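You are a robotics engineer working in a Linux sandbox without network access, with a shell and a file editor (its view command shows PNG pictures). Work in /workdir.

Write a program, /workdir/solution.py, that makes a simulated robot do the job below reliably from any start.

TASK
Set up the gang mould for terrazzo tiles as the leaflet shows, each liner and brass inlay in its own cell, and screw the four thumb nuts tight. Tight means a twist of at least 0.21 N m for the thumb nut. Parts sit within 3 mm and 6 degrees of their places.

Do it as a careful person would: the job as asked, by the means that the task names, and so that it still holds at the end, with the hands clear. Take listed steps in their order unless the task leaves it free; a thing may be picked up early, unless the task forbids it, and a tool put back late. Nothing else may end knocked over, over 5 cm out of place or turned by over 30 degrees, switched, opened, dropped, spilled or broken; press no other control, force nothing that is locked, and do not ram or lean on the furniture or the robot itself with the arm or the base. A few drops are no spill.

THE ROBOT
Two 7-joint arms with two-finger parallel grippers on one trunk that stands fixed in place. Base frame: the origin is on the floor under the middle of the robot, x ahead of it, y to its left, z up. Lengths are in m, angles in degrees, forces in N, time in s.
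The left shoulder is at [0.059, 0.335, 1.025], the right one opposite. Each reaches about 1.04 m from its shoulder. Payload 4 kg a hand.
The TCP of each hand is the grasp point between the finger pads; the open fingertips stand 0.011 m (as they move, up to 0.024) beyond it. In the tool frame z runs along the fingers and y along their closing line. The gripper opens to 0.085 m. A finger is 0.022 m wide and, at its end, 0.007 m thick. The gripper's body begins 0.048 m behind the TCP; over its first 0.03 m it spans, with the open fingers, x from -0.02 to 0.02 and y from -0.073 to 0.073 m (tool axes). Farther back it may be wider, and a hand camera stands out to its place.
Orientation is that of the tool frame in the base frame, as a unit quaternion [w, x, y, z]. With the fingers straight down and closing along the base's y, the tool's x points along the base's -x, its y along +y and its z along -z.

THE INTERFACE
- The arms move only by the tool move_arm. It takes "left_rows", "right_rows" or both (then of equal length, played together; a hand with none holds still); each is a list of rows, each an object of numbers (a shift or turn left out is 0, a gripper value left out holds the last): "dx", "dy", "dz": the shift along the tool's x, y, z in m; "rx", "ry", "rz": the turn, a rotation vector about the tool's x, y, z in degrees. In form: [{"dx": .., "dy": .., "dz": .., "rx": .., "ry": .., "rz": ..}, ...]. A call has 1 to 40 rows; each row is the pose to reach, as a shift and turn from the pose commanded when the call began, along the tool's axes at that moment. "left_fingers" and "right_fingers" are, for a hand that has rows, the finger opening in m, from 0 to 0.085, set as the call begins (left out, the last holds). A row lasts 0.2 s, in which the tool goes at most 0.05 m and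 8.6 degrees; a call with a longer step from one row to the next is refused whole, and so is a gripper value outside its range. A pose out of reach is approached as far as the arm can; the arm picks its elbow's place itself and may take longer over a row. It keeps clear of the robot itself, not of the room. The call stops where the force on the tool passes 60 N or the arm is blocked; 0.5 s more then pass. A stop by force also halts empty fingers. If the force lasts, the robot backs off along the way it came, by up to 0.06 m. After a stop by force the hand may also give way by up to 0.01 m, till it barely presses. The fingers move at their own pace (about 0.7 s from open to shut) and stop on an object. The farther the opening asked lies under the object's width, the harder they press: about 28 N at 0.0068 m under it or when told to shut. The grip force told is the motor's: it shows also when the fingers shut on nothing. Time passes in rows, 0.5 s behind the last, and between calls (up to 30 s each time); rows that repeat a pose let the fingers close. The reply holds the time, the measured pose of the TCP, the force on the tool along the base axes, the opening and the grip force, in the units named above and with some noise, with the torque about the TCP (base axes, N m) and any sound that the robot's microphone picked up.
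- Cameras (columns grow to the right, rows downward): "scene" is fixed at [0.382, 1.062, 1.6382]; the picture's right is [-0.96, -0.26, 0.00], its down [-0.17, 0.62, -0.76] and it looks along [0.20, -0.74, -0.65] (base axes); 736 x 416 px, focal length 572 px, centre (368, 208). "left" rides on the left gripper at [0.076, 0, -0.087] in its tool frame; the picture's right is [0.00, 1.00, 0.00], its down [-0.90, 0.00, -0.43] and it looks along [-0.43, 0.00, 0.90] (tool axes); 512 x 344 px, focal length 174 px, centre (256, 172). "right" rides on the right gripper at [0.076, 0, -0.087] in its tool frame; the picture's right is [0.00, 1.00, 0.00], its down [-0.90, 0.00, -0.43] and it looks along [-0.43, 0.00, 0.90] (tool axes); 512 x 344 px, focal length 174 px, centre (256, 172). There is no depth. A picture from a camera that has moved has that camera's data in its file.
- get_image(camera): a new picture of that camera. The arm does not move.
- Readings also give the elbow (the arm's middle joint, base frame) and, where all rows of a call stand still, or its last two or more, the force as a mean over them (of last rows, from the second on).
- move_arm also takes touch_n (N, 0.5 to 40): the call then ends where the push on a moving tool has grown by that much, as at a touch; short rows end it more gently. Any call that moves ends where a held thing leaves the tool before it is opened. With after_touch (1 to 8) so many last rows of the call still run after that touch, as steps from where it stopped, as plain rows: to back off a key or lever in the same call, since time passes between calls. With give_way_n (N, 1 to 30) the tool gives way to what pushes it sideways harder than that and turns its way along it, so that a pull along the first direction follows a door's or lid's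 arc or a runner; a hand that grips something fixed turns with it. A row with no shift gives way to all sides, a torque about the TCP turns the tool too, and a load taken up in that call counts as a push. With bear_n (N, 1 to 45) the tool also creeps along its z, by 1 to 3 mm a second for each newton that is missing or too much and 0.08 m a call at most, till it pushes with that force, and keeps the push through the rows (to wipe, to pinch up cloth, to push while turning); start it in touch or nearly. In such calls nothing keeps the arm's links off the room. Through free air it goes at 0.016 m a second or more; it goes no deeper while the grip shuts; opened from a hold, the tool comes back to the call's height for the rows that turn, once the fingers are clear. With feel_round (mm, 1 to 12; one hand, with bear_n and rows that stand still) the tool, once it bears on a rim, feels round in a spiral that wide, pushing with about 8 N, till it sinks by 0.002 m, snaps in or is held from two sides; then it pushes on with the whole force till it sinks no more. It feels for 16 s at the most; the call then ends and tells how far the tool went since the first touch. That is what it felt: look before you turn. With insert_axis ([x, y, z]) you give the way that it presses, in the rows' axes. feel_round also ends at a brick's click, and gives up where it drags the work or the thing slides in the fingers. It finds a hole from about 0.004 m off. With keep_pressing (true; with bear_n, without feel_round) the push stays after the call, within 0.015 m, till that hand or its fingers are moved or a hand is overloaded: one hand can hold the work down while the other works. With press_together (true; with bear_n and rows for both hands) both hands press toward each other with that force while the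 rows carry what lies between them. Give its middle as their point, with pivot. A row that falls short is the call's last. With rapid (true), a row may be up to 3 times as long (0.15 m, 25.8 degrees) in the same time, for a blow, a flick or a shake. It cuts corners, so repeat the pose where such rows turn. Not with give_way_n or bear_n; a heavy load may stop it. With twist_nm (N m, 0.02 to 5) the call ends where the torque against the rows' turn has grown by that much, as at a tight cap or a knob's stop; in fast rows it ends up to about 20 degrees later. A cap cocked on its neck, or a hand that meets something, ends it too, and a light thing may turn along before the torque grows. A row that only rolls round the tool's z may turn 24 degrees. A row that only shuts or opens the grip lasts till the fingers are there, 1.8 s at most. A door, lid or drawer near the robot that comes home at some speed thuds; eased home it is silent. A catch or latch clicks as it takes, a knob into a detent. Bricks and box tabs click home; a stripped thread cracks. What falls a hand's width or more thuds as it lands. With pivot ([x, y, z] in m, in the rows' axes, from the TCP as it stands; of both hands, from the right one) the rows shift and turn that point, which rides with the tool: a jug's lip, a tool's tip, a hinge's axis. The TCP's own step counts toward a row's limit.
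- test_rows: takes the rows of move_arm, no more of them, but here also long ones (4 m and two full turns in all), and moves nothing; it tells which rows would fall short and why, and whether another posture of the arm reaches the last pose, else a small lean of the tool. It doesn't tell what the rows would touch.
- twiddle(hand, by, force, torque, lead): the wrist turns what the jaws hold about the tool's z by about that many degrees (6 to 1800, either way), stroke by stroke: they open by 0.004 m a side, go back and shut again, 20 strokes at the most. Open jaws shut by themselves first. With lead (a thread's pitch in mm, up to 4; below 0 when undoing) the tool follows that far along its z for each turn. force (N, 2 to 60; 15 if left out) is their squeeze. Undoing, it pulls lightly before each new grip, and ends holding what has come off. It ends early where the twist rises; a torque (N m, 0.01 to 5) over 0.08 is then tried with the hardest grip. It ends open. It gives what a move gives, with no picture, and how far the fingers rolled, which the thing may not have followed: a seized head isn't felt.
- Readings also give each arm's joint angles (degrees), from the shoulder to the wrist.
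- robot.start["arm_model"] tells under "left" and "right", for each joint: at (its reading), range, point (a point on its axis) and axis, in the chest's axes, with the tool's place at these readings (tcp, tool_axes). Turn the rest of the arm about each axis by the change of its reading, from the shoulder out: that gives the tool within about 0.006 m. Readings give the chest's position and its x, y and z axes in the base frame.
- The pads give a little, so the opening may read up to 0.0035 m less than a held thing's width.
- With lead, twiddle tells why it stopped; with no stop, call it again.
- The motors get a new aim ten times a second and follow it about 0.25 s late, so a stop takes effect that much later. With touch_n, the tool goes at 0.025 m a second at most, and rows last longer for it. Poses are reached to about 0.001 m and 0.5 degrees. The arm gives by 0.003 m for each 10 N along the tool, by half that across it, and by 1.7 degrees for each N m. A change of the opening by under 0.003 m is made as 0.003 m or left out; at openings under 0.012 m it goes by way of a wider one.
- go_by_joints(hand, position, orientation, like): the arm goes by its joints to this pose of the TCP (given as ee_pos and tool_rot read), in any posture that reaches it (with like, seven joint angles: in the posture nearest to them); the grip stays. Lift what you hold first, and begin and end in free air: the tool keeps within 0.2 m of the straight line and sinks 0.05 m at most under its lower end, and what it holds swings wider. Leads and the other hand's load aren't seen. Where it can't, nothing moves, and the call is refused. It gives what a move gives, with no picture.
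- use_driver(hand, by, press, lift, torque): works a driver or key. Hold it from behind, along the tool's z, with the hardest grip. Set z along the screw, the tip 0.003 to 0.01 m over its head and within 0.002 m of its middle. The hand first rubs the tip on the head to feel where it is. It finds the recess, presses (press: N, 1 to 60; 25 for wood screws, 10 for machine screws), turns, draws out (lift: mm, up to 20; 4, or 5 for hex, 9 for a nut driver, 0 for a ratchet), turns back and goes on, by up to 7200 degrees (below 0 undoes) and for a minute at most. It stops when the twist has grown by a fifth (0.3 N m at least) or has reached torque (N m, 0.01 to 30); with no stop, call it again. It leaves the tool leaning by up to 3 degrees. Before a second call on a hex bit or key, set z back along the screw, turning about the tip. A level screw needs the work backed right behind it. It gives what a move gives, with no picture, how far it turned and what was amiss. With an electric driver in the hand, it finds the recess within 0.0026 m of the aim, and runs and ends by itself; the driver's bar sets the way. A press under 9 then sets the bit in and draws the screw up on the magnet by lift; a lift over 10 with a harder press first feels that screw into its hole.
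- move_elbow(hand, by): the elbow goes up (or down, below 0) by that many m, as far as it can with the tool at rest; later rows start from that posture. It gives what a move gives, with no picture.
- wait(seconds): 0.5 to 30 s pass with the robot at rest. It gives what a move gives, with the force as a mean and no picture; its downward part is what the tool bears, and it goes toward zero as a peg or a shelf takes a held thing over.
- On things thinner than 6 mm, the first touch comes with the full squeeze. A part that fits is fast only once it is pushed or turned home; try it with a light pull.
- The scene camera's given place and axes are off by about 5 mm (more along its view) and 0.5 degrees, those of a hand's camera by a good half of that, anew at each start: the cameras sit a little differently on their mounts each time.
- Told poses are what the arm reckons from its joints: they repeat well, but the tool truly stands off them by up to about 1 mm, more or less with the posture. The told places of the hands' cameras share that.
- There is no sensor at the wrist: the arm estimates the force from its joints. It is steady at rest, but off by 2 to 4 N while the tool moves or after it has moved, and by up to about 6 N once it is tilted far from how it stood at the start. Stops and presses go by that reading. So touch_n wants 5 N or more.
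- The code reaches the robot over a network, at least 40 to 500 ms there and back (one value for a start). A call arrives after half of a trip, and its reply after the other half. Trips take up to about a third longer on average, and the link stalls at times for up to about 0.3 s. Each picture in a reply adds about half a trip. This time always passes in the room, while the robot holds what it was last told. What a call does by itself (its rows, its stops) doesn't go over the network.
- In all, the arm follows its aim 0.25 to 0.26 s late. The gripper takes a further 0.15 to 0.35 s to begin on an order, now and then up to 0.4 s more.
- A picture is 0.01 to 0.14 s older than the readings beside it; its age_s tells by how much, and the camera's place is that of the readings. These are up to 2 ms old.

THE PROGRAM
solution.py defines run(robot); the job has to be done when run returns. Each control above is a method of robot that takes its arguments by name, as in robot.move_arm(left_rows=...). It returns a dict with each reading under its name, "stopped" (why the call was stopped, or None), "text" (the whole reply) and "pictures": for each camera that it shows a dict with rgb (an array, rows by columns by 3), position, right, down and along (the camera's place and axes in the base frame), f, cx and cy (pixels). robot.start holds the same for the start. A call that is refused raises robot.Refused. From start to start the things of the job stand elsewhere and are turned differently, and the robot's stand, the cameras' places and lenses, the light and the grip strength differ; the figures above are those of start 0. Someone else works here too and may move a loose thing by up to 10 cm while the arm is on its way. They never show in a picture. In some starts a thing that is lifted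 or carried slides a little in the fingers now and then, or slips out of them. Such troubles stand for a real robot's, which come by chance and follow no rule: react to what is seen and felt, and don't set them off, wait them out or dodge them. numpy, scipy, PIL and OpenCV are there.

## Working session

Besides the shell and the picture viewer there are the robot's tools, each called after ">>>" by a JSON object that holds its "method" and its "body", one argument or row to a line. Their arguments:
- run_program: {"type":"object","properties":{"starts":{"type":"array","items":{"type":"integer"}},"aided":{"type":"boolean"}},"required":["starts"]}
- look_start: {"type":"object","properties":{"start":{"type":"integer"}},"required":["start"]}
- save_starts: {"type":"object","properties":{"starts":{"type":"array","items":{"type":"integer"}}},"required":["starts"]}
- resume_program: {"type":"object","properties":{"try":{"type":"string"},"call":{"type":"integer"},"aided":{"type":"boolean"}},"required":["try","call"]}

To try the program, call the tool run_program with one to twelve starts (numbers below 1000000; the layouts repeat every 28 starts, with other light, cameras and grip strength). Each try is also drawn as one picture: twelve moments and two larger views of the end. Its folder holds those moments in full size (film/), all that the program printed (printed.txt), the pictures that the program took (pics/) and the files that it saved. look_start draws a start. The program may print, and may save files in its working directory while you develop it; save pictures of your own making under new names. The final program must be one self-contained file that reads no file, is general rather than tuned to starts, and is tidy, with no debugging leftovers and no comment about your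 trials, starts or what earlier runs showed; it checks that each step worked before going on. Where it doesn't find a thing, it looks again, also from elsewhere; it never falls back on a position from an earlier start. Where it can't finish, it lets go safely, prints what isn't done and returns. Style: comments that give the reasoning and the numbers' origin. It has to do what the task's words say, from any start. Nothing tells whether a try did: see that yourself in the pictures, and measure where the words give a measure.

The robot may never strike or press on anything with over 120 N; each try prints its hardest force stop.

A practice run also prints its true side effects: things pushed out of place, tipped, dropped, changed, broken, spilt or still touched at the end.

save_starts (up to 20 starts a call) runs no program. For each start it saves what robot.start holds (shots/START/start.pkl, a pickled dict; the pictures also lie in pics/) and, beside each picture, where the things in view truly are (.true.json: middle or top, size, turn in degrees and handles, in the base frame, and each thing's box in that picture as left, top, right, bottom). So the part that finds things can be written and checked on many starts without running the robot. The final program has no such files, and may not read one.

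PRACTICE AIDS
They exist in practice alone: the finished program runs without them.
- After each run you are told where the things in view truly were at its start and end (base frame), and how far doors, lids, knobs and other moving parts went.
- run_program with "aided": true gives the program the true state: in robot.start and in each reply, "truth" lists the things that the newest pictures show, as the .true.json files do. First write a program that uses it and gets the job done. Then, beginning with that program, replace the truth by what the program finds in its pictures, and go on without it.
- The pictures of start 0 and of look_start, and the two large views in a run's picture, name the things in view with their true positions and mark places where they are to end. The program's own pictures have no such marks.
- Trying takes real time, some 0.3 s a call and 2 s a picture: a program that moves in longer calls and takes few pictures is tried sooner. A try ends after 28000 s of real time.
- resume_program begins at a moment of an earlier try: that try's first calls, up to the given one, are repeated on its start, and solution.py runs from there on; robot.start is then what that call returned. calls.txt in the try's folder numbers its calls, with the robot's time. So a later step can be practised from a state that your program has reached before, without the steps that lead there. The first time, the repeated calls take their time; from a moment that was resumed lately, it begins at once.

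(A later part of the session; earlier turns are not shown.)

```bash
cd /workdir && ls && wc -l src/*.py && cat src/10_geometry.py src/20_models.py src/25_kinds.py
```

```text
brief.sh
cases.py
dev
ed.py
final.py
found.pkl
found_0.pkl
found_1.pkl
found_11.pkl
found_13.pkl
found_14.pkl
found_19.pkl
found_2.pkl
found_22.pkl
found_24.pkl
found_3.pkl
found_7.pkl
found_8.pkl
geo.py
h1.pkl
h2.pkl
held.pkl
m0.pkl
m0l.pkl
mk.sh
mont.py
o1.txt
o2.txt
off.py
p1.py
p2.py
p3.py
p4.py
p5.py
p6.py
p7.py
pad.pkl
pics
rp.sh
runs
shots
solution.py
src
src_029b
src_030b
start0
t1.py
t10.py
t11.py
t12.py
t13.py
t14.py
t15.py
t16.py
t17.py
t18.py
t19.py
t2.py
t20.py
t21.py
t22.py
t23.py
t24.py
t25.py
t26.py
t27.py
t28.py
t29.py
t3.py
t30.py
t31.py
t32.py
t33.py
t34.py
t35.py
t36.py
t4.py
t40.py
t41.py
t42.py
t43.py
t44.py
t45.py
t46.py
t47.py
t48.py
t49.py
t5.py
t50.py
t51.py
t52.py
t53.py
t54.py
t55.py
t56.py
t57.py
t58.py
t59.py
t6.py
t60.py
t61.py
t62.py
t63.py
t7.py
t70.py
t71.py
t72.py
t73.py
t74.py
t75.py
t76.py
t77.py
t78.py
t79.py
t8.py
t80.py
t81.py
t82.py
t83.py
t9.py
tones.pkl
tr.sh
truth.py
v
   212 src/10_geometry.py
   138 src/20_models.py
    95 src/25_kinds.py
   280 src/30_vision.py
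   230 src/35_find.py
   174 src/37_strays.py
   203 src/40_arms.py
   310 src/50_plan.py
    67 src/55_seats.py
   218 src/60_bench.py
   535 src/70_job.py
    12 src/80_run.py
  2474 total
import functools
import itertools

import cv2
import numpy as np
from scipy.spatial import ConvexHull, KDTree
from scipy.spatial.transform import Rotation

MM = 0.001
DEG = np.pi / 180
X, Y, Z = np.eye(3)


# ---------------------------------------------------------------------------
# Poses (4 x 4 matrices)
# ---------------------------------------------------------------------------

def shift(x=0.0, y=0.0, z=0.0):
    pose = np.eye(4)
    pose[:3, 3] = x, y, z
    return pose


def turn(axis, degrees):
    pose = np.eye(4)
    pose[:3, :3] = Rotation.from_rotvec(np.asarray(axis, float) * degrees * DEG).as_matrix()
    return pose


def flat(x, y, z, yaw):
    return shift(x, y, z) @ turn(Z, yaw)


def inv(pose):
    out = np.eye(4)
    out[:3, :3] = pose[:3, :3].T
    out[:3, 3] = -pose[:3, :3].T @ pose[:3, 3]
    return out


def apply(pose, points):
    return np.asarray(points, float) @ pose[:3, :3].T + pose[:3, 3]


def from_step(step):
    """The pose for a step: a shift in m and a rotation vector in radians."""
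    pose = shift(*step[:3])
    pose[:3, :3] = Rotation.from_rotvec(step[3:]).as_matrix()
    return pose


def to_step(pose):
    return np.r_[pose[:3, 3], Rotation.from_matrix(pose[:3, :3]).as_rotvec()]


def apart(a, b):
    """Distance in m and angle in degrees between two poses."""
    step = to_step(inv(a) @ b)
    return np.linalg.norm(step[:3]), np.linalg.norm(step[3:]) / DEG


def yaw_of(pose):
    return np.arctan2(pose[1, 0] - pose[0, 1], pose[0, 0] + pose[1, 1]) / DEG


def tilt_of(pose):
    return np.arccos(np.clip(pose[2, 2], -1, 1)) / DEG


def askew(pose):
    """More tilted than a bar that has tipped over a batten of its rack."""
    return tilt_of(pose) > 8


def levelled(pose):
    return flat(*pose[:3, 3], yaw_of(pose))


def raised(pose, height):
    return shift(z=height) @ pose


def wrap(degrees, period=360.0):
    return (degrees + period / 2) % period - period / 2


def unit(v):
    return v / np.maximum(np.linalg.norm(v, axis=-1, keepdims=True), 1e-12)


# ---------------------------------------------------------------------------
# Shapes: convex solids (what blocks a view or a finger) and edges (what a
# picture shows)
# ---------------------------------------------------------------------------

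class Solid:
    """The convex hull of some points. One may look through it along its `bore`, another solid."""

    def __init__(self, corners, bore=None):
        self.corners, self.bore = np.asarray(corners, float), bore
        planes = ConvexHull(self.corners).equations
        planes = planes[np.unique(planes.round(6) + 0.0, axis=0, return_index=True)[1]]
        self.normals, self.offsets = planes[:, :3], planes[:, 3]
        self.middle = (self.corners.min(0) + self.corners.max(0)) / 2
        self.radius = np.linalg.norm(self.corners - self.middle, axis=1).max()

    def moved(self, pose):
        return Solid(apply(pose, self.corners), self.bore and self.bore.moved(pose))

    def gap(self, points):
        """How far the points are outside (below zero: inside)."""
        return (points @ self.normals.T + self.offsets).max(-1)

    def span(self, eye, points, grow):
        """Where sight lines enter and leave the solid, as shares of the way from the eye to the points."""
        start = self.normals @ eye + self.offsets - grow
        slope = (points - eye) @ self.normals.T
        at = -start / np.where(np.abs(slope) < 1e-12, 1e-12, slope)
        return np.where(slope < 0, at, 0.0).max(1), np.where(slope >= 0, at, 1.0).min(1).clip(max=1.0)

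    def hides(self, eye, points):
        """Which points the solid hides from the eye. It is shrunk a little, so as not to hide its own edges."""
        enters, leaves = self.span(eye, points, -0.25 * MM)
        first, last = self.bore.span(eye, points, 0.25 * MM) if self.bore else (1.0, 0.0)
        return (enters < leaves) & ((enters < first) | (leaves > last))


def wire(solid, spacing):
    """Points along a solid's edges and diagonals."""
    ends = solid.corners[ConvexHull(solid.corners).simplices]
    shares = np.linspace(0, 1, int(2 * solid.radius / spacing) + 2)[:, None, None, None]
    points = (ends * shares + np.roll(ends, 1, 1) * (1 - shares)).reshape(-1, 3)
    points = np.r_[solid.corners, points]
    return points[np.unique((points / spacing).round(), axis=0, return_index=True)[1]]


def rectangle(length, width, x=0.0, y=0.0):
    return np.array([(-1, -1), (1, -1), (1, 1), (-1, 1)]) * (length / 2, width / 2) + (x, y)


def polygon(radius, corners=24, x=0.0, y=0.0, first=0.0):
    a = first * DEG + np.arange(corners) * 2 * np.pi / corners
    return radius * np.c_[np.cos(a), np.sin(a)] + (x, y)


def prism(outline, low, high):
    return [(x, y, z) for x, y in outline for z in (low, high)]


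class Shape:
    """A part's model. It is described in mm and kept in m."""

    SPACING = 1.5  # mm between edge samples: about two pixels from close by

    def __init__(self):
        self.solids, self.middles, self.radii = [], np.zeros((0, 3)), np.zeros(0)
        # per sample: point, direction, the normals of the two faces that meet
        # there, the length that it stands for, and 1 if it shows only as a contour
        self.samples = np.zeros((0, 14))
        self.vague = []   # the solids that show edges which the model leaves out

    def edge(self, a, b, face_a, face_b, contour=False):
        a, b = np.asarray(a, float), np.asarray(b, float)
        length = np.linalg.norm(b - a)
        count = max(1, int(round(length / self.SPACING)))
        points = a + np.outer((np.arange(count) + 0.5) / count, b - a)
        rest = np.r_[unit(b - a), face_a, face_b, length / count * MM, contour]
        self.samples = np.r_[self.samples, np.c_[points * MM, np.tile(rest, (count, 1))]]

    def rim(self, outline, z, face=Z, inward=False):
        """The edge where walls along an anticlockwise outline meet a level face."""
        for a, b in zip(outline, np.roll(outline, -1, 0)):
            wall = unit(np.array([b[1] - a[1], a[0] - b[0], 0.0]))
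            self.edge((*a, z), (*b, z), face, -wall if inward else wall)
        return self

    def walls(self, outline, low, high, smooth=False):
        """The upright edges of a prism; those of a round one show only as its contour."""
        sides = np.roll(outline, -1, 0) - outline
        normals = unit(np.c_[sides[:, 1], -sides[:, 0], np.zeros(len(sides))])
        for i, corner in enumerate(outline):
            self.edge((*corner, low), (*corner, high), normals[i - 1], normals[i], smooth)
        return self

    def add(self, solid):
        self.solids.append(solid)
        self.middles, self.radii = np.r_[self.middles, [solid.middle]], np.r_[self.radii, solid.radius]
        return self

    def lump(self, corners):
        """A convex solid of which only the room that it takes matters."""
        return self.add(Solid(np.asarray(corners, float) * MM))

    def solid(self, outline, low, high):
        return self.lump(prism(outline, low, high))

    def block(self, outline, low, high, smooth=False):
        self.rim(outline, high).rim(outline, low, -Z).walls(outline, low, high, smooth)
        return self.solid(outline, low, high)

    def hole(self, diameter, x, y, z):
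        return self.rim(polygon(diameter / 2, 16, x, y), z, inward=True)

    def join(self, other, pose):
        """Add another shape's edges and solids at a pose."""
        samples = other.samples.copy()
        samples[:, :12] = (samples[:, :12].reshape(-1, 4, 3) @ pose[:3, :3].T).reshape(-1, 12)
        samples[:, :3] += pose[:3, 3]
        self.samples = np.r_[self.samples, samples]
        for solid in other.solids:
            self.add(solid.moved(pose))
        return self


# ---------------------------------------------------------------------------
# The hand
# ---------------------------------------------------------------------------

CAMERA = shift(0.076, 0.0, -0.087) @ turn(Y, -25.45) @ turn(Z, 90)   # in the tool frame
PAD = (22, 37.5)   # mm: width and length of a finger's pad


def tip_ahead(opening):
    """How far the fingertips stand beyond the TCP: they swing on 57.5 mm links."""
    sideways = 0.037 - (0.0854 - opening) / 2
    return 0.011 + np.sqrt(0.0575 ** 2 - sideways ** 2) - 0.044


@functools.cache
def hand_at(opening):
    """The gripper and its camera in the tool frame, at an opening in whole mm."""
    tip, half = tip_ahead(opening * MM) / MM, opening / 2
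    hand = Shape().lump(prism(rectangle(40, 76), -80, -52))
    for s in (-1, 1):
        hand.lump(prism(rectangle(22, 7, 0, s * (half + 3.5)), tip - PAD[1], tip))
        back = [(x, y, tip - z) for x in (-11, 11) for y, z in ((3, 13), (7.5, 13))]
        back += [(x, y, tip - z) for x in (-14, 14) for y, z in ((3, 38), (21, 34), (32, 50), (3, 52))]
        link = [(x, y, tip - z) for x in (-19.5, 19.5) for y, z in ((1, 44), (32, 48))]
        link += [(x, y - half, z) for x in (-19.5, 19.5)
                 for y, z in ((7, -78), (max(68, half + 32), -85))]
        for corners in (back, link):
            hand.lump([(x, s * (half + y), z) for x, y, z in corners])
    hand.in_view = list(hand.solids)
    hand.lump(prism(polygon(39, 12), -300, -82))
    return hand.lump(prism(rectangle(72, 46, 70, 0), -130, -76))


def hand_shape(opening):
    return hand_at(int(round(opening / MM)))


def pad_edges(opening):
    """The edges of the two pads that the hand's camera sees, as measured in its pictures."""
    pads, tip, half = Shape(), tip_ahead(opening) / MM, opening / 2 / MM
    for s in (-1, 1):
        for a, b in (((9.9, 2, -2.6), (9.9, 6.5, -2.6)), ((9.9, 2, -37), (9.9, 6.5, -37)),
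                     ((9.9, 7.2, -2.5), (9.9, 7.2, -35.5)), ((9.9, 1.8, -3.5), (9.9, 1.8, -34.5)),
                     ((7, 0.7, 1.05), (-9, 0.7, 1.05)), ((-12.4, 0.7, -4.5), (-12.4, 0.7, -33.5))):
            pads.edge(*[(x, s * (half + y), tip + z) for x, y, z in (a, b)], X, X)
    return pads.samples


# ---------------------------------------------------------------------------
# The parts. Sizes (mm) are measured in close pictures; every part's frame lies
# in the middle of its foot, with z up.
# ---------------------------------------------------------------------------

PLATE, SIDE, STRAP, LINER, BOSS, INLAY, NUT = 11, 28, 8, 9, 15, 19, 14   # heights
STUD_TOP, PIN_TOP = 55, 36.5
TOP = PLATE + SIDE + STRAP   # where the nuts bear
STUDS = [(x, y) for y in (-50, 50) for x in (-87, 87)]
PITCH = 58              # from cell to cell
PIN_Y, BOSS_Y = 24, -8
BAR = (256, 30.2)       # outline of the sides and the straps
HOLE = 8.5              # diameter of all holes
HUB = 4                 # a nut's teeth begin this far above its foot
THREAD = 2150           # degrees from a nut's first hold on its stud to the strap (7.5 mm at 1.25 mm a turn)
CELLS = {"red": -1.5, "blue": -0.5, "green": 0.5, "yellow": 1.5}   # leaflet, pins away
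FORMS = {"red": "round", "blue": "square", "yellow": "hexagon"}
BOSSES = {"red": 28.1, "blue": 24.6, "yellow": 26.7}   # widths across the flats


def form(name, width, y=0.0):
    """The outline of a boss or an inlay, by its width across the flats."""
    corners, first = {"round": (24, 0), "square": (4, 45), "hexagon": (6, 30)}[name]
    return polygon(width / 2 / np.cos(np.pi / corners), corners, 0, y, first)


def base_shape():
    shape = Shape().block(rectangle(279.4, 149.4), 0, PLATE)
    for x, y in STUDS:
        shape.block(polygon(3.7, 12, x, y), PLATE, STUD_TOP, smooth=True)
    for cell in CELLS.values():
        shape.block(polygon(4, 12, cell * PITCH, PIN_Y), PLATE, PIN_TOP, smooth=True)
    return shape


def side_shape():
    """The slots face +y."""
    corners, face, floor = rectangle(*BAR), BAR[1] / 2, 9.5
    slots = [(slot * PITCH + x, y) for slot in (2, 1, 0, -1, -2)
             for x, y in ((4.3, face), (4.3, floor), (-4.3, floor), (-4.3, face))]
    outline = np.r_[corners[:3], slots, corners[3:]]
    shape = Shape().rim(outline, SIDE).rim(outline, 0, -Z).walls(outline, 0, SIDE)
    shape.solid(rectangle(BAR[0], face + floor, 0, (floor - face) / 2), 0, SIDE)
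    for low, high in ((-128, -120.3), (-111.7, -62.3), (-53.7, -4.3)):
        for s in (-1, 1):
            shape.solid(rectangle(high - low, BAR[1], s * (low + high) / 2), 0, SIDE)
    for x, _ in STUDS[:2]:
        shape.hole(HOLE, x, 0, SIDE)
    return shape


def strap_shape():
    shape = Shape().block(rectangle(*BAR), 0, STRAP)
    for x, _ in STUDS[:2]:
        shape.hole(HOLE, x, 0, STRAP)
    return shape


def liner_shape(colour):
    shape = Shape().block(rectangle(48.2, 68.2), 0, LINER).hole(HOLE, 0, PIN_Y, LINER)
    if colour in FORMS:
        return shape.block(form(FORMS[colour], BOSSES[colour], BOSS_Y), LINER, BOSS, colour == "red")
    # Green has rounded ribs instead, whose edges seem to shift with the light.
    shape.vague = shape.solid(rectangle(44, 44, 0, -9), LINER, 11).solids[-1:]
    return shape


def inlay_shape(name):
    """A tube. Inside, its wall fades into the shadow at its foot, which so seems a little wider."""
    outer = {"round": 34, "square": 30, "hexagon": 32.4}[name]
    shape = Shape().block(form(name, outer), 0, INLAY, name == "round")
    shape.solids[0].bore = Shape().solid(form(name, outer - 4), 0, INLAY).solids[0]
    return shape.rim(form(name, outer - 5), INLAY, inward=True).rim(form(name, outer - 4), 0, inward=True)


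def divider_shape():
    shape = Shape().block(rectangle(78.8, 7.7), 0, 27).block(rectangle(32.5, 7.7), 27, 41)
    x, _, z = shape.samples[:, :3].T / MM
    shape.samples = shape.samples[(abs(x) > 16.3) | (abs(z - 27) > 0.1)]   # tab and body are flush
    return shape


def nut_shape():
    """A star of twelve teeth on a low hub."""
    teeth, gaps = polygon(15.4, 12), polygon(13.1, 12, first=15)
    star = np.stack([teeth, gaps], 1).reshape(-1, 2)
    shape = Shape().rim(star, NUT).rim(star, HUB, -Z).hole(HOLE, 0, 0, NUT)
    return shape.solid(polygon(13.5, 12), HUB, NUT).solid(polygon(7, 8), 0, HUB)


class Kind:
    """A sort of part: its model, colour and count, and the turn that leaves it looking the same."""

    def __init__(self, name, shape, colour, count, period):
        self.name, self.shape, self.colour, self.count, self.period = name, shape, colour, count, period
        self.corners = np.concatenate([solid.corners for solid in shape.solids])
        # Points scattered through the body: each must show the part's colour.
        scatter = np.random.default_rng(0).uniform(self.corners.min(0), self.corners.max(0), (900, 3))
        inside = np.min([solid.gap(scatter) for solid in shape.solids], 0) < -1.0 * MM
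        self.body = scatter[inside][:40]
        self.size = np.ptp(self.corners, axis=0)
        self.middle = self.size * (0, 0, 0.5)
        self.skin = np.concatenate([wire(solid, self.size.max() / 14) for solid in shape.solids])
        self.hull, self.reversible = Solid(self.corners), colour in ("white", "brass") or name == "strap"
        self.rivals = [self]   # the kinds that only a close look tells from this one


BASE = Kind("base", base_shape(), "grey", 1, 360)
SIDES = Kind("slotted side", side_shape(), "white", 2, 360)
STRAPS = Kind("strap", strap_shape(), "grey", 2, 180)
DIVIDERS = Kind("divider", divider_shape(), "grey", 5, 180)
NUTS = Kind("thumb nut", nut_shape(), "dark", 4, 30)
LINERS = {colour: Kind(colour + " liner", liner_shape(colour), colour, 1, 360) for colour in CELLS}
INLAYS = {colour: Kind(name + " inlay", inlay_shape(name), "brass", 1,
                       {"round": 0, "square": 90, "hexagon": 60}[name])
          for colour, name in FORMS.items()}
for inlay in INLAYS.values():
    inlay.rivals = list(INLAYS.values())

# The boards on which the parts are laid out (taken to reach into the bench, so that a depth
# in them counts from their top). The rack has two battens; each divider stands in a cradle.
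TRAY = Kind("board", Shape().solid(rectangle(280, 240), -20, 9), "wood", 1, 180)
LINER_TRAY = Kind("liner board", Shape().solid(rectangle(100, 310), -20, 9), "wood", 1, 180)
RACK = Kind("rack", Shape().solid(rectangle(280, 240), -20, 9).solid(rectangle(11, 228, -52), 9, 17)
            .solid(rectangle(11, 228, 52), 9, 17), "wood", 1, 180)
CRADLE = Kind("cradle", Shape().solid(rectangle(60, 4, 0, 6.5), 0, 8).solid(rectangle(60, 4, 0, -6.5), 0, 8),
              "wood", 5, 180)

TABLE, FRONT = 0.740, 0.502          # the bench's top and its near edge
BOARD = TABLE + 9 * MM               # the top of the boards


def rested(kind, pose, level):
    """The pose, raised or lowered till the part's lowest corner is on a level."""
    return raised(pose, level - apply(pose, kind.corners)[:, 2].min())


class Thing:
    def __init__(self, kind, pose, sure=True):
        self.kind, self.pose = kind, pose
        self.sure = sure   # False while it takes a look from all sides to tell how it lies

    @property
    def middle(self):
        return apply(self.pose, self.kind.middle)


class Room:
    """Everything that a hand could run into."""

    # Behind the parts stand the leaflet, which leans back, and a cloth: hands keep out.
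    BACK = Shape().lump([(x + lean, y, z) for x in (915, 1400) for y in (-900, 900)
                         for lean, z in ((0, 785), (100, 1100))])

    def __init__(self, things):
        placed = [(thing.kind.shape, thing.pose) for thing in things] + [(self.BACK, np.eye(4))]
        self.planes, boxes = [], []
        for shape, pose in placed:
            for solid in shape.solids:
                self.planes.append(np.c_[solid.normals, solid.offsets] @ inv(pose))
                corners = apply(pose, solid.corners)
                boxes.append((corners.min(0) - 0.01, corners.max(0) + 0.01))
        self.lows, self.highs = np.swapaxes(boxes, 0, 1)

    def gaps(self, points):
        """How far each point is from the nearest thing, up to 10 mm."""
        shape, points = points.shape[:-1], points.reshape(-1, 3)
        gaps = np.minimum(points[:, 2] - TABLE, 0.01)
        for i in np.flatnonzero(((self.lows < points.max(0)) & (self.highs > points.min(0))).all(1)):
            near = np.flatnonzero(((points > self.lows[i]) & (points < self.highs[i])).all(1))
            planes = self.planes[i]
            gaps[near] = np.minimum(gaps[near], (points[near] @ planes[:, :3].T + planes[:, 3]).max(1))
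        return gaps.reshape(shape)

    def bears(self, kind, pose):
        """Whether a part can rest in this pose: sunk into nothing, and borne on all sides."""
        points = apply(pose, kind.skin)
        gaps = self.gaps(points)
        feet = (points[gaps < 3 * MM, :2] / MM).astype(np.float32)
        if gaps.min() < -4 * MM or not len(feet):
            return False
        middle = apply(pose, kind.middle)[:2] / MM
        return cv2.pointPolygonTest(cv2.convexHull(feet), middle.tolist(), True) > -4
```

```bash
cd /workdir && cat src/30_vision.py src/35_find.py
```

```text
# ---------------------------------------------------------------------------
# Pictures, and fitting a model's edges to them
# ---------------------------------------------------------------------------

# Colours are told apart relative to the bench's wood, which takes out the light and
# the camera's cast. Each is a box in (red over blue, green over both, brightness),
# all as logarithms; brass is the wall's colour or the dark inside of an inlay.
COLOURS = {
    "wood": [((-0.2, -0.12, -1.2), (0.4, 0.12, 0.7))],
    "white": [((-0.6, -0.2, 0.18), (-0.16, 0.15, 9))],
    "grey": [((-0.7, -0.2, -1.7), (-0.17, 0.15, 0.35))],
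    "dark": [((-0.7, -0.3, -9), (-0.15, 0.2, -0.42)), ((-0.7, -0.3, -9), (0.15, 0.2, -1.2))],
    "blue": [((-9, -0.3, -9), (-0.72, 0.2, 9))],
    "green": [((-9, 0.2, -9), (0.15, 9, 9))],
    "red": [((0.25, -9, -9), (9, -0.3, 9))],
    "yellow": [((0.2, 0.13, -1.3), (9, 9, 9))],
    "brass": [((0.42, -0.2, -9), (9, 9, -0.3)), ((-9, -9, -9), (9, 9, -1.9))],
    "black": [((-9, -9, -9), (9, 9, -1.9))],
}


class View:
    """One picture of a hand camera, with what is needed to measure in it."""

    def __init__(self, picture, lens, opening):
        self.rgb = np.ascontiguousarray(picture["rgb"], np.uint8)
        self.focal = picture["f"]
        self.centre = np.array([picture["cx"], picture["cy"]]) - 0.5  # pixel middles
        axes = np.column_stack([picture["right"], picture["down"], picture["along"]])
        self.told = shift(*picture["position"])
        self.told[:3, :3] = Rotation.from_matrix(axes).as_matrix()
        self.tool = self.told @ inv(CAMERA)   # finer than the rounded quaternion
        self.lens, self.opening = lens, opening
        smooth = cv2.GaussianBlur(self.rgb.astype(np.float32), (0, 0), 0.6)
        self.slopes = np.concatenate([cv2.Sobel(smooth, cv2.CV_32F, i, 1 - i, scale=1 / 8)
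                                      for i in (1, 0)], 2).astype(np.float16)
        self.size = np.array(self.rgb.shape[1::-1])

    def free(self):
        """The pixels that the hand leaves free; its model is coarse, so it is grown by three."""
        hand = self.outline(hand_shape(self.opening).in_view, self.tool)
        return cv2.dilate(hand, np.ones((7, 7))) == 0

    @property
    def camera(self):
        return self.told @ self.lens.mount

    @property
    def eye(self):
        return self.camera[:3, 3]

    def project(self, points):
        local = apply(inv(self.camera), points)
        return self.focal * local[..., :2] / np.maximum(local[..., 2:], 1e-3) + self.centre

    def on_level(self, pixels, z):
        """Where the sight lines through these pixels meet the height z."""
        flat_rays = (np.asarray(pixels, float) - self.centre) / self.focal
        rays = np.concatenate([flat_rays, np.ones_like(flat_rays[..., :1])], -1)
        rays = rays @ self.camera[:3, :3].T
        return self.eye + rays * ((z - self.eye[2]) / np.minimum(rays[..., 2:], -1e-3))

    def pick(self, image, pixels, *layer):
        """The image's values at the nearest pixels; zero at and beyond its border."""
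        column, row = np.moveaxis(pixels.round().astype(int), -1, 0)
        width, height = self.size
        inside = (column > 2) & (row > 2) & (column < width - 3) & (row < height - 3)
        return image[(*layer, row * inside, column * inside)] * inside

    def outline(self, solids, pose):
        """A mask of the pixels that these solids cover."""
        mask = np.zeros(self.rgb.shape[:2], np.uint8)
        for solid in solids:
            corners = np.clip(self.project(apply(pose, solid.corners)), -5000, 5000)
            cv2.fillConvexPoly(mask, cv2.convexHull(corners.round().astype(np.int32)), 1)
        return mask

    def tones(self):
        red, green, blue = cv2.split(np.log(cv2.GaussianBlur(self.rgb, (0, 0), 0.7) + np.float32(8)))
        return cv2.merge([red - blue, green - (red + blue) / 2, (red + green + blue) / 3])

    def masks(self):
        tones = self.tones() - self.lens.wood
        return {name: sum(cv2.inRange(tones, *box) // 255 for box in boxes) > 0
                for name, boxes in COLOURS.items()}

    def crests(self):
        """For eight directions: how clear an edge runs through each pixel, from 0 to 255."""
        slopes, layers = self.slopes.astype(np.float32), []
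        grid = np.stack(np.meshgrid(*map(np.arange, self.size)), -1).astype(np.float32)
        normals = polygon(1, 16)[:8].astype(np.float32)
        steep = [np.linalg.norm(slopes[..., :3] * x + slopes[..., 3:] * y, axis=-1) for x, y in normals]
        for i, across in enumerate(steep):
            ahead, behind = (cv2.remap(across, grid + s * normals[i], None, cv2.INTER_LINEAR)
                             for s in (1, -1))
            peak = (across >= np.maximum(ahead, behind)) & (across > 1.5 * steep[i - 4])
            layers.append(peak * (across > Matches.FAINT) * across / (across + Matches.CLEAR))
        return (np.array(layers) * 255).astype(np.uint8)

    def ridges(self):
        """The crests, widened by a pixel on each side for a coarse search."""
        return np.array([cv2.add(cv2.dilate(layer, np.ones((3, 3))) // 2, cv2.blur(layer, (3, 3)))
                         for layer in self.crests])

    def ridge_at(self, pixels, normals):
        """How clearly edges with these normals show at the pixels, from 0 to 1."""
        layer = np.round(np.arctan2(normals[..., 1], normals[..., 0]) / np.pi * 8).astype(int) % 8
        return self.pick(self.ridges, pixels, layer) / 255

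    def hidden(self, points, things):
        """Which points lie off the picture, behind the hand or behind (shape, pose) things."""
        hidden, camera = ~self.pick(self.free, self.project(points)), self.eye
        for shape, pose in things:
            back = inv(pose)
            eye, local = apply(back, camera), apply(back, points)
            rays, ways = unit(local - eye), shape.middles - eye
            near = (ways ** 2).sum(1) - (rays @ ways.T) ** 2 < shape.radii ** 2
            for i in np.flatnonzero(near.any(0)):
                some = near[:, i] & ~hidden
                hidden[some] = shape.solids[i].hides(eye, local[some])
        return hidden

    def edges_of(self, shape, pose, others=()):
        """The samples of a shape's edges that this picture should show."""
        samples = shape.samples
        sight = unit(apply(inv(pose), self.eye) - samples[:, :3])
        a, b = (samples[:, 6:9] * sight).sum(1), (samples[:, 9:12] * sight).sum(1)
        samples = samples[np.where(samples[:, 13] > 0, a * b < 0, np.maximum(a, b) > 0.03)]
        return samples[~self.hidden(apply(pose, samples[:, :3]), [(shape, pose), *others])]

    def lay(self, samples, pose):
        """Pixel, normal and length in pixels of edge samples."""
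        pixels = self.project(apply(pose, samples[:, :3]))
        ahead = self.project(apply(pose, samples[:, :3] + samples[:, 3:6] * samples[:, 12:13]))
        along = ahead - pixels
        return pixels, unit(along)[:, ::-1] * (1, -1), np.linalg.norm(along, axis=1)

    def contrast(self, pixels, normals):
        """The change of colour per pixel across an edge, and that along it."""
        low = np.clip(pixels.min((0, 1)).astype(int) - 2, 0, self.size - 4)
        high = np.maximum(pixels.max((0, 1)).astype(int) + 4, low + 4)
        slopes = self.slopes[low[1]:high[1], low[0]:high[0]].astype(np.float32)
        where = (pixels - low).astype(np.float32)
        dx, dy = (cv2.remap(slopes[..., i:i + 3], where, None, cv2.INTER_CUBIC) for i in (0, 3))
        nx, ny = normals[..., :1], normals[..., 1:]
        across = np.linalg.norm(dx * nx + dy * ny, axis=-1)
        along = np.linalg.norm(dx * ny - dy * nx, axis=-1)
        return across, along


class Lens:
    """What is learnt about one camera: its true pose, seen from its told one, and its cast."""

    def __init__(self):
        self.mount, self.wood = np.eye(4), None

    def learn_wood(self, views):
        """Bare wood is the commonest warm, fairly bright tone in pictures of the bench."""
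        tones = np.concatenate([view.tones()[:170:3, 130:380:3].reshape(-1, 3) for view in views])
        warm = (tones[:, 0] > 0.12) & (tones[:, 0] < 0.8) & (np.abs(tones[:, 1]) < 0.15)
        bright = tones[:, 2] > np.percentile(tones[warm, 2], 15)
        self.wood = np.median(tones[warm & bright], 0)


class Matches:
    """The edges that a picture shows near a model's edges, up to three for each sample."""

    STEP = 0.5      # pixels between the points of a profile
    FAINT = 3.0     # grey levels per pixel: about what grain and wood figure give
    CLEAR = 10.0    # an edge of this contrast counts half

    def __init__(self, view, samples, pose, reach):
        self.view, self.samples = view, samples
        self.pixels, self.normals, length = view.lay(samples, pose)
        self.length = np.minimum(length, 3.0)
        offsets = np.arange(-reach - self.STEP, reach + 1.5 * self.STEP, self.STEP)
        normals = self.normals[:, None]
        across, along = view.contrast(self.pixels[:, None] + normals * offsets[:, None], normals)
        before, here, after = across[:, :-2], across[:, 1:-1], across[:, 2:]
        peak = (here > before) & (here >= after) & (here > self.FAINT)
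        peak &= here > 1.5 * along[:, 1:-1]
        where = offsets[1:-1] + self.STEP * 0.5 * (before - after) / np.minimum(
            before - 2 * here + after, -1e-6)
        strength = np.where(peak, here / (here + self.CLEAR), 0.0)
        best = np.argsort(-strength, axis=1)[:, :3]
        self.strength = np.take_along_axis(strength, best, 1)
        self.offset = np.take_along_axis(np.where(peak, where, 0.0), best, 1)

    def errors(self, pose, scale):
        """Points, their misses in pixels, and weights that fade out beyond the scale."""
        points = apply(pose, self.samples[:, :3])
        moved = ((self.view.project(points) - self.pixels) * self.normals).sum(1)
        miss = moved[:, None] - self.offset
        weight = self.strength * np.exp(-0.5 * (miss / scale) ** 2)
        rows, best = np.arange(len(miss)), weight.argmax(1)
        return points, miss[rows, best], weight[rows, best] * self.length

    def gradient(self, points):
        """How each miss changes as its point moves in the room."""
        local = apply(inv(self.view.camera), points)
        depth = local[:, 2:]
        outward = (self.normals * local[:, :2]).sum(1, keepdims=True) / depth
        return (np.c_[self.normals, -outward] * self.view.focal / depth) @ self.view.camera[:3, :3].T


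def lever(points, gradient, frame):
    """Change of the misses with a small step of the points in the given frame."""
    local, pull = apply(inv(frame), points), gradient @ frame[:3, :3]
    return np.c_[pull, np.cross(local, pull)]


def spread(x, y, z, rx, ry, rz):
    """Standard deviations of a pose along and about its own axes, from mm and degrees."""
    return np.array([x * MM, y * MM, z * MM, rx * DEG, ry * DEG, rz * DEG])


# Neighbouring samples of an edge err together, so a pixel of edge tells far less
# than its own scatter suggests; this weighs the picture against what is known.
PIXEL_NOISE = 1.0


class Fit:
    """A pose with the share of the model's visible edge length that the pictures confirm."""

    def __init__(self, pose, support=0.0, length=0.0):
        self.pose, self.support, self.length = pose, support, length


def fit_shape(shape, start, views, loose, others=(), reaches=(3, 2, 1.5), axes=np.eye(4), first=None):
    """Fit a pose to the pictures, within the deviations `loose` from the start along the shape's `axes`.

    Edges are sought within `reaches` pixels, in turn, beginning from the start or a `first` guess.
    """
    pose, matches = start if first is None else first, []
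    for reach in reaches:
        seen = [(view, view.edges_of(shape, pose, others)) for view in views]
        matches = [Matches(view, samples, pose, reach) for view, samples in seen if len(samples)]
        for scale in np.array([0.6, 0.45, 0.3, 0.3]) * reach:
            normal = np.diag(loose ** -2.0)
            pull = -to_step(inv(start @ axes) @ pose @ axes) / loose ** 2
            for match in matches:
                points, miss, weight = match.errors(pose, scale)
                rate = lever(points, match.gradient(points), pose @ axes)
                weight = weight / max(PIXEL_NOISE, scale) ** 2
                normal = normal + rate.T @ (rate * weight[:, None])
                pull = pull - rate.T @ (miss * weight)
            pose = pose @ axes @ from_step(np.linalg.solve(normal, pull)) @ inv(axes)
    length = sum(match.length.sum() for match in matches)
    support = sum(match.errors(pose, 0.7)[2].sum() for match in matches)
    return Fit(pose, support / max(length, 1.0), length)


def fit_mount(views):
    """Find the camera's true place on its mount from where it sees the open finger pads."""
    lens, prior = views[0].lens, spread(1.6, 1.6, 3, 0.2, 0.2, 0.2) ** -2.0   # its usual error
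    # The pads have parallel edges a few pixels apart, so all likely shifts are tried first.
    steps = np.arange(-7, 7.1, 0.7) * MM
    offsets, score = np.array(list(itertools.product(steps, steps, 1.5 * steps[::2]))), 0.0
    for view in views:
        samples = pad_edges(view.opening)
        points = apply(view.tool, samples[:, :3]) - (offsets @ view.told[:3, :3].T)[:, None]
        score += view.ridge_at(view.project(points), view.lay(samples, view.tool)[1]).mean(1)
    lens.mount = shift(*offsets[score.argmax()])
    for reach in (2, 1.5, 1.5):
        matches = [Matches(view, pad_edges(view.opening), view.tool, reach) for view in views]
        for scale in np.array([0.6, 0.45, 0.3, 0.3]) * reach:
            normal, pull = np.diag(prior), -prior * to_step(lens.mount)
            for match in matches:
                points, miss, weight = match.errors(match.view.tool, scale)
                rate = -lever(points, match.gradient(points), match.view.camera)
                weight = weight / max(PIXEL_NOISE, scale) ** 2
                normal = normal + rate.T @ (rate * weight[:, None])
                pull = pull - rate.T @ (miss * weight)
            lens.mount = lens.mount @ from_step(np.linalg.solve(normal, pull))


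# ---------------------------------------------------------------------------
# Finding parts: colour says where to try, the edges say what lies there and how
# ---------------------------------------------------------------------------

LEVELS = (TABLE, BOARD, BOARD + 8 * MM)   # the third is the rack's battens
BENCH = np.array([(FRONT, -0.72), (0.95, 0.76)])   # the part of it that the hands can reach
CELL = 2 * MM                        # grid of the colour maps
FOUND = 0.14                         # least merit of a true find
CLEARLY = 0.2                        # the same where any attitude is tried, as chance then fits better
STANDING = spread(3, 3, 1, 0.05, 0.05, 6)   # doubts about a first guess, and about a part seen before
LEANING = spread(3, 3, 1.5, 6, 6, 6)
KNOWN = spread(3, 3, 0.3, 0.05, 0.05, 6)
HABIT = 1.15                         # how much better a new reading must fit than the old one


def level_grid(area, z):
    xs, ys = (np.arange(low, high, CELL) for low, high in area.T)
    return np.stack([*np.meshgrid(xs, ys), np.full((len(ys), len(xs)), z)], -1)


def nearness(view, points):
    """Near pictures count most: they are the sharpest and show the least sheen."""
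    return ((points - view.eye) ** 2).sum(-1) ** -3


def colour_map(colour, views, area, z):
    """For each place at height z, the share of the pictures that show this colour there."""
    points = level_grid(area, z)
    hits, total = np.zeros((2, *points.shape[:2]), np.float32)
    for view in views:
        pixels = view.project(points)
        weight = view.pick(view.free, pixels) * nearness(view, points)
        hits += weight * view.pick(view.masks[colour], pixels)
        total += weight
    return hits / np.maximum(total, 1.0), points


def footprint(kind, yaw):
    """A filter that answers 1 to a patch with the kind's outline and nothing around it."""
    half = int(np.hypot(*kind.size[:2]) / 2 / CELL) + 6
    corners = apply(turn(Z, yaw), kind.corners)[:, :2] / CELL + half
    inside = np.zeros((2 * half + 1,) * 2, np.uint8)
    cv2.fillConvexPoly(inside, cv2.convexHull(corners.round().astype(np.int32)), 1)
    ring = cv2.dilate(inside, np.ones((11, 11))) - cv2.dilate(inside, np.ones((3, 3)))
    return (inside / inside.sum() - 0.7 * ring / ring.sum()).astype(np.float32)


def guesses(kind, views, area, count, taken=()):
    """Level poses at which the kind's colour fills its outline, best first."""
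    oblong = kind.size[:2].max() > 1.3 * kind.size[:2].min()
    yaws = np.arange(0, 180, max(3.0, 0.6 / kind.size[:2].max())) if oblong else [0.0]
    top = PLATE * MM if kind is BASE else kind.size[2] * (1.0 if kind.size[0] > 0.2 else 0.7)
    levels = [TABLE] if kind is BASE else LEVELS[::2] if kind.size[0] > 0.2 else [BOARD]
    peaks = None
    for level in levels:
        seen, points = colour_map(kind.colour, views, area, level + top)
        for other, pose in taken:
            local = apply(inv(pose), points)[..., :2]
            seen[(np.abs(local) < other.size[:2] / 2 + 2 * MM).all(-1)] = 0
        for yaw in yaws:
            score = cv2.filter2D(seen, -1, footprint(kind, yaw), borderType=cv2.BORDER_CONSTANT)
            layer = np.stack([score, np.full_like(score, yaw), np.full_like(score, level)], -1)
            peaks = layer if peaks is None else np.where(layer[..., :1] > peaks[..., :1], layer, peaks)
    poses = []
    while len(poses) < count and peaks[..., 0].max() > 0.25:
        at = np.unravel_index(peaks[..., 0].argmax(), seen.shape)
        poses.append(flat(*points[at][:2], peaks[at][2], peaks[at][1]))
        local = apply(inv(poses[-1]), points)[..., :2]
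        peaks[(np.abs(local) < 0.7 * kind.size[:2] + 3 * MM).all(-1), 0] = 0
    return poses


def best_views(kind, pose, views, count):
    """The pictures that show the most of a part's edges; of one hand, as the two differ a little."""
    lengths = [view.lay(view.edges_of(kind.shape, pose), pose)[2].sum() for view in views]
    good = [views[i] for i in np.argsort(lengths)[::-1] if lengths[i] > 0.12 * max(lengths)]
    return [view for view in good if view.lens is good[0].lens][:count]


def merit(kind, fit, views, others):
    """A fit's support, lowered where the pictures show other colours or edges within its outline."""
    coloured = covered = explained = total = 1.0
    for view in views:
        outline = view.outline(kind.shape.solids, fit.pose)
        free = view.outline(kind.shape.vague, fit.pose) == 0
        for shape, pose in others:
            if pose[2, 3] + shape.middles[:, 2].max() > fit.pose[2, 3]:
                free &= view.outline(shape.solids, pose) == 0
        drawn = np.zeros_like(outline)
        samples = view.edges_of(kind.shape, fit.pose, others)
        for share in np.linspace(-0.5, 0.5, 5):
            points = samples[:, :3] + share * samples[:, 3:6] * samples[:, 12:13]
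            column, row = view.project(apply(fit.pose, points)).round().astype(int).clip(0, view.size - 1).T
            drawn[row, column] = 1
        near = (cv2.dilate(outline, np.ones((7, 7))) > 0) & view.free
        edges, free = view.crests[:, near].max(0) ** 2.0, free[near]
        drawn = cv2.dilate(drawn, np.ones((3, 3)))[near] > 0
        # Over other parts, stray edges may be theirs; there the usual three quarters count as explained.
        explained += edges @ (drawn * np.where(free, 1.0, 0.75))
        total += edges @ (drawn | free)
        coloured += (view.masks[kind.colour] & view.free)[outline > 0].sum()
        covered += view.free[outline > 0].sum()
    return fit.support * min(1.0, 0.2 + coloured / covered) * explained / total


def attitudes(kind, guess):
    """The ways in which a part may lie at a guessed place, in groups of like poses."""
    long = kind.size[0] > 0.1
    if kind.period < 180:
        yaws = np.arange(0, max(kind.period, 1), 10)
    else:
        yaws = [flip + off * (1.5 if long else 4) for flip in range(0, kind.period, 180)
                for off in range(-2, 3)]
    middle = apply(guess, kind.middle)
    turns = [turn(Z, yaw_of(guess) + yaw) for yaw in yaws]
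    for level in {BASE: [TABLE], DIVIDERS: [BOARD]}.get(kind, LEVELS[::2] if long else LEVELS[:2]):
        yield [shift(*middle[:2], level) @ spin for spin in turns]
    if kind in (SIDES, STRAPS):   # a bar that lies off centre tips over one of the rack's battens
        yield [shift(*middle[:2], LEVELS[2]) @ spin @ turn(Y, lean) for lean in (-5, 5) for spin in turns]
    # A small part may lean, with its low edge on the bench and its foot on a board's edge.
    for lean in () if kind.size[0] > 0.07 else (13,) if kind.size[0] > 0.04 else (19, 30, 42):
        poses = [shift(*middle[:2]) @ turn(axis, lean) @ shift(*-kind.middle) @ spin
                 for axis in (X, -X, Y, -Y) for spin in turns]
        yield [rested(kind, pose, TABLE) for pose in poses]


def lattice(first, second, reach=(9, 9), step=1.5):
    """Shifts along two directions, up to so many mm."""
    steps = [np.arange(-far, far + 0.1, step) * MM for far in reach]
    return np.array(list(itertools.product(*steps))) @ [first, second]


def sweep(kind, poses, offsets, views, others):
    """The poses, each at its best offset by the edges and the colour under the model, best first."""
    scores = []
    for pose in poses:
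        edges, colour, lengths = np.zeros(len(offsets)), 0.0, 1e-6
        for view in views:
            samples = view.edges_of(kind.shape, pose, others)
            if not len(samples):
                continue
            _, normals, length = view.lay(samples, pose)
            count = 150 if kind.size[0] > 0.1 else 70
            some = np.linspace(0, len(samples) - 1, count).astype(int)
            pixels = view.project(apply(pose, np.r_[samples[some, :3], kind.body]) + offsets[:, None])
            free = view.pick(view.free, pixels)
            ridges = view.ridge_at(pixels[:, :count], normals[some]) * free[:, :count]
            hits = view.pick(view.masks[kind.colour], pixels[:, count:]) * free[:, count:]
            edges += length.sum() * ridges.mean(1)
            colour += length.sum() * hits.sum(1) / np.maximum(free[:, count:].sum(1), 1)
            lengths += length.sum()
        scores.append(edges / lengths * (0.3 + colour / lengths))
    return [shift(*offsets[scores[i].argmax()]) @ poses[i] for i in np.argsort(-np.max(scores, 1))]


def settle(kind, start, views, others, room, doubt):
    """Fit a resting part from a start, within a doubt along the room's axes. Gives merit and pose."""
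    axes = inv(start) @ shift(*apply(start, kind.middle))
    fit = fit_shape(kind.shape, start, views, doubt * (1, 1, 1, 1, 1, 1 if kind.period or askew(start) else 0.01), others, axes=axes)
    score, pose = merit(kind, fit, views, others), fit.pose
    if doubt is LEANING:   # it has more freedom to match by chance
        score *= 0.93 if tilt_of(pose) > 0.55 * tilt_of(start) else 0.0
    else:
        pose = shift(*apply(pose, kind.middle)) @ turn(Z, yaw_of(pose @ inv(start))) @ inv(axes)
    # Depth is what pictures tell worst: slide along the sight line till the lowest corner is on a level.
    sight, low = pose[:3, 3] - views[0].eye, apply(pose, kind.corners)[:, 2].min()
    rise = min(np.r_[LEVELS, apply(start, kind.corners)[:, 2].min()] - low, key=abs)
    pose = shift(*sight * rise / sight[2]) @ pose
    return score * (0.6 if room and not room.bears(kind, pose) else 1.0), pose


def best(finds):
    return max(finds, key=lambda find: find[0])


def identify(kind, guess, views, others, room):
    """The best pose of a kind of part near a guessed one, with its merit."""
    views, finds = best_views(kind, guess, views, 3), [(0.0, guess)]
    for poses in attitudes(kind, guess) if views else ():
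        finds += [settle(kind, pose, views, others, room, LEANING if tilt_of(pose) > 1 else STANDING)
                  for pose in sweep(kind, poses, lattice(X, Y), views, others)[:2]]
    return best(finds)


def follow_up(kind, pose, view, others, room):
    """A resting part's pose in a new picture. A bar moved along itself looks much the same."""
    along = unit(pose[:3, 0] * (1, 1, 0)) if kind.size[0] > 0.1 else X
    offsets = lattice(along, np.cross(Z, along), (105 if kind.size[0] > 0.1 else 9, 9))
    score, near = settle(kind, pose, [view], others, room, KNOWN)
    swept = sweep(kind, [pose], offsets, [view], others)[0]
    return best([(score * HABIT, near), settle(kind, swept, [view], others, room, KNOWN)])


def find_board(kind, load, beside, views):
    """The pose of the board under some points and beside others: its rim is a step up in brightness."""
    reach = kind.size[:2] + 0.02
    points = level_grid(np.array([load.mean(0)[:2] - reach, load.mean(0)[:2] + reach]), BOARD)
    steps, total = np.zeros((2, 2, *points.shape[:2]), np.float32)
    for view in views:
        pixels, tones = view.project(points), view.tones() - view.lens.wood
        wood = view.free & (cv2.inRange(tones, *COLOURS["wood"][0]) > 0)
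        bright = view.pick(tones[..., 2], pixels)
        weight = view.pick(wood, pixels) * nearness(view, points)
        for axis in (0, 1):
            both = np.minimum(np.roll(weight, 1, 1 - axis), np.roll(weight, -1, 1 - axis))
            step = np.roll(bright, -1, 1 - axis) - np.roll(bright, 1, 1 - axis)
            steps[axis] += both * np.clip(step, -0.15, 0.15)
            total[axis] += both
    steps /= np.maximum(total, 1.0)
    finds = []
    half = int(np.hypot(*kind.size[:2]) / 2 / CELL) + 2
    for yaw in np.arange(-8, 8.1, 0.7):
        corners = apply(turn(Z, yaw), np.c_[rectangle(*kind.size[:2]), np.zeros(4)])[:, :2]
        score = 0.0
        for i, (axis, sign) in enumerate(((1, 1), (0, -1), (1, -1), (0, 1))):
            line = np.zeros((2 * half + 1,) * 2, np.uint8)
            ends = ((corners[[i, (i + 1) % 4]] / CELL + half) * 16).round().astype(int)
            cv2.line(line, *map(tuple, ends.tolist()), 255, 1, cv2.LINE_AA, 4)
            edge = cv2.filter2D(sign * steps[axis], -1, line / np.float32(line.sum()))
            score = score + np.sqrt(np.maximum(edge, 0))   # four fair edges beat one strong one
        for marks, weight, margin in ((load, 0.6 / len(load), 0.0), (beside, -0.3, -0.005)):
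            for mark in marks:
                local = apply(turn(Z, -yaw), mark - points)[..., :2]
                score += weight * (np.abs(local) < kind.size[:2] / 2 + margin).all(-1)
        score[points[..., 0] - kind.size[0] / 2 < FRONT + 0.015] = 0   # not the bench's own edge
        at = np.unravel_index(score.argmax(), score.shape)
        finds.append((score[at], flat(*points[at][:2], TABLE, yaw)))
    return best(finds)[1]
```

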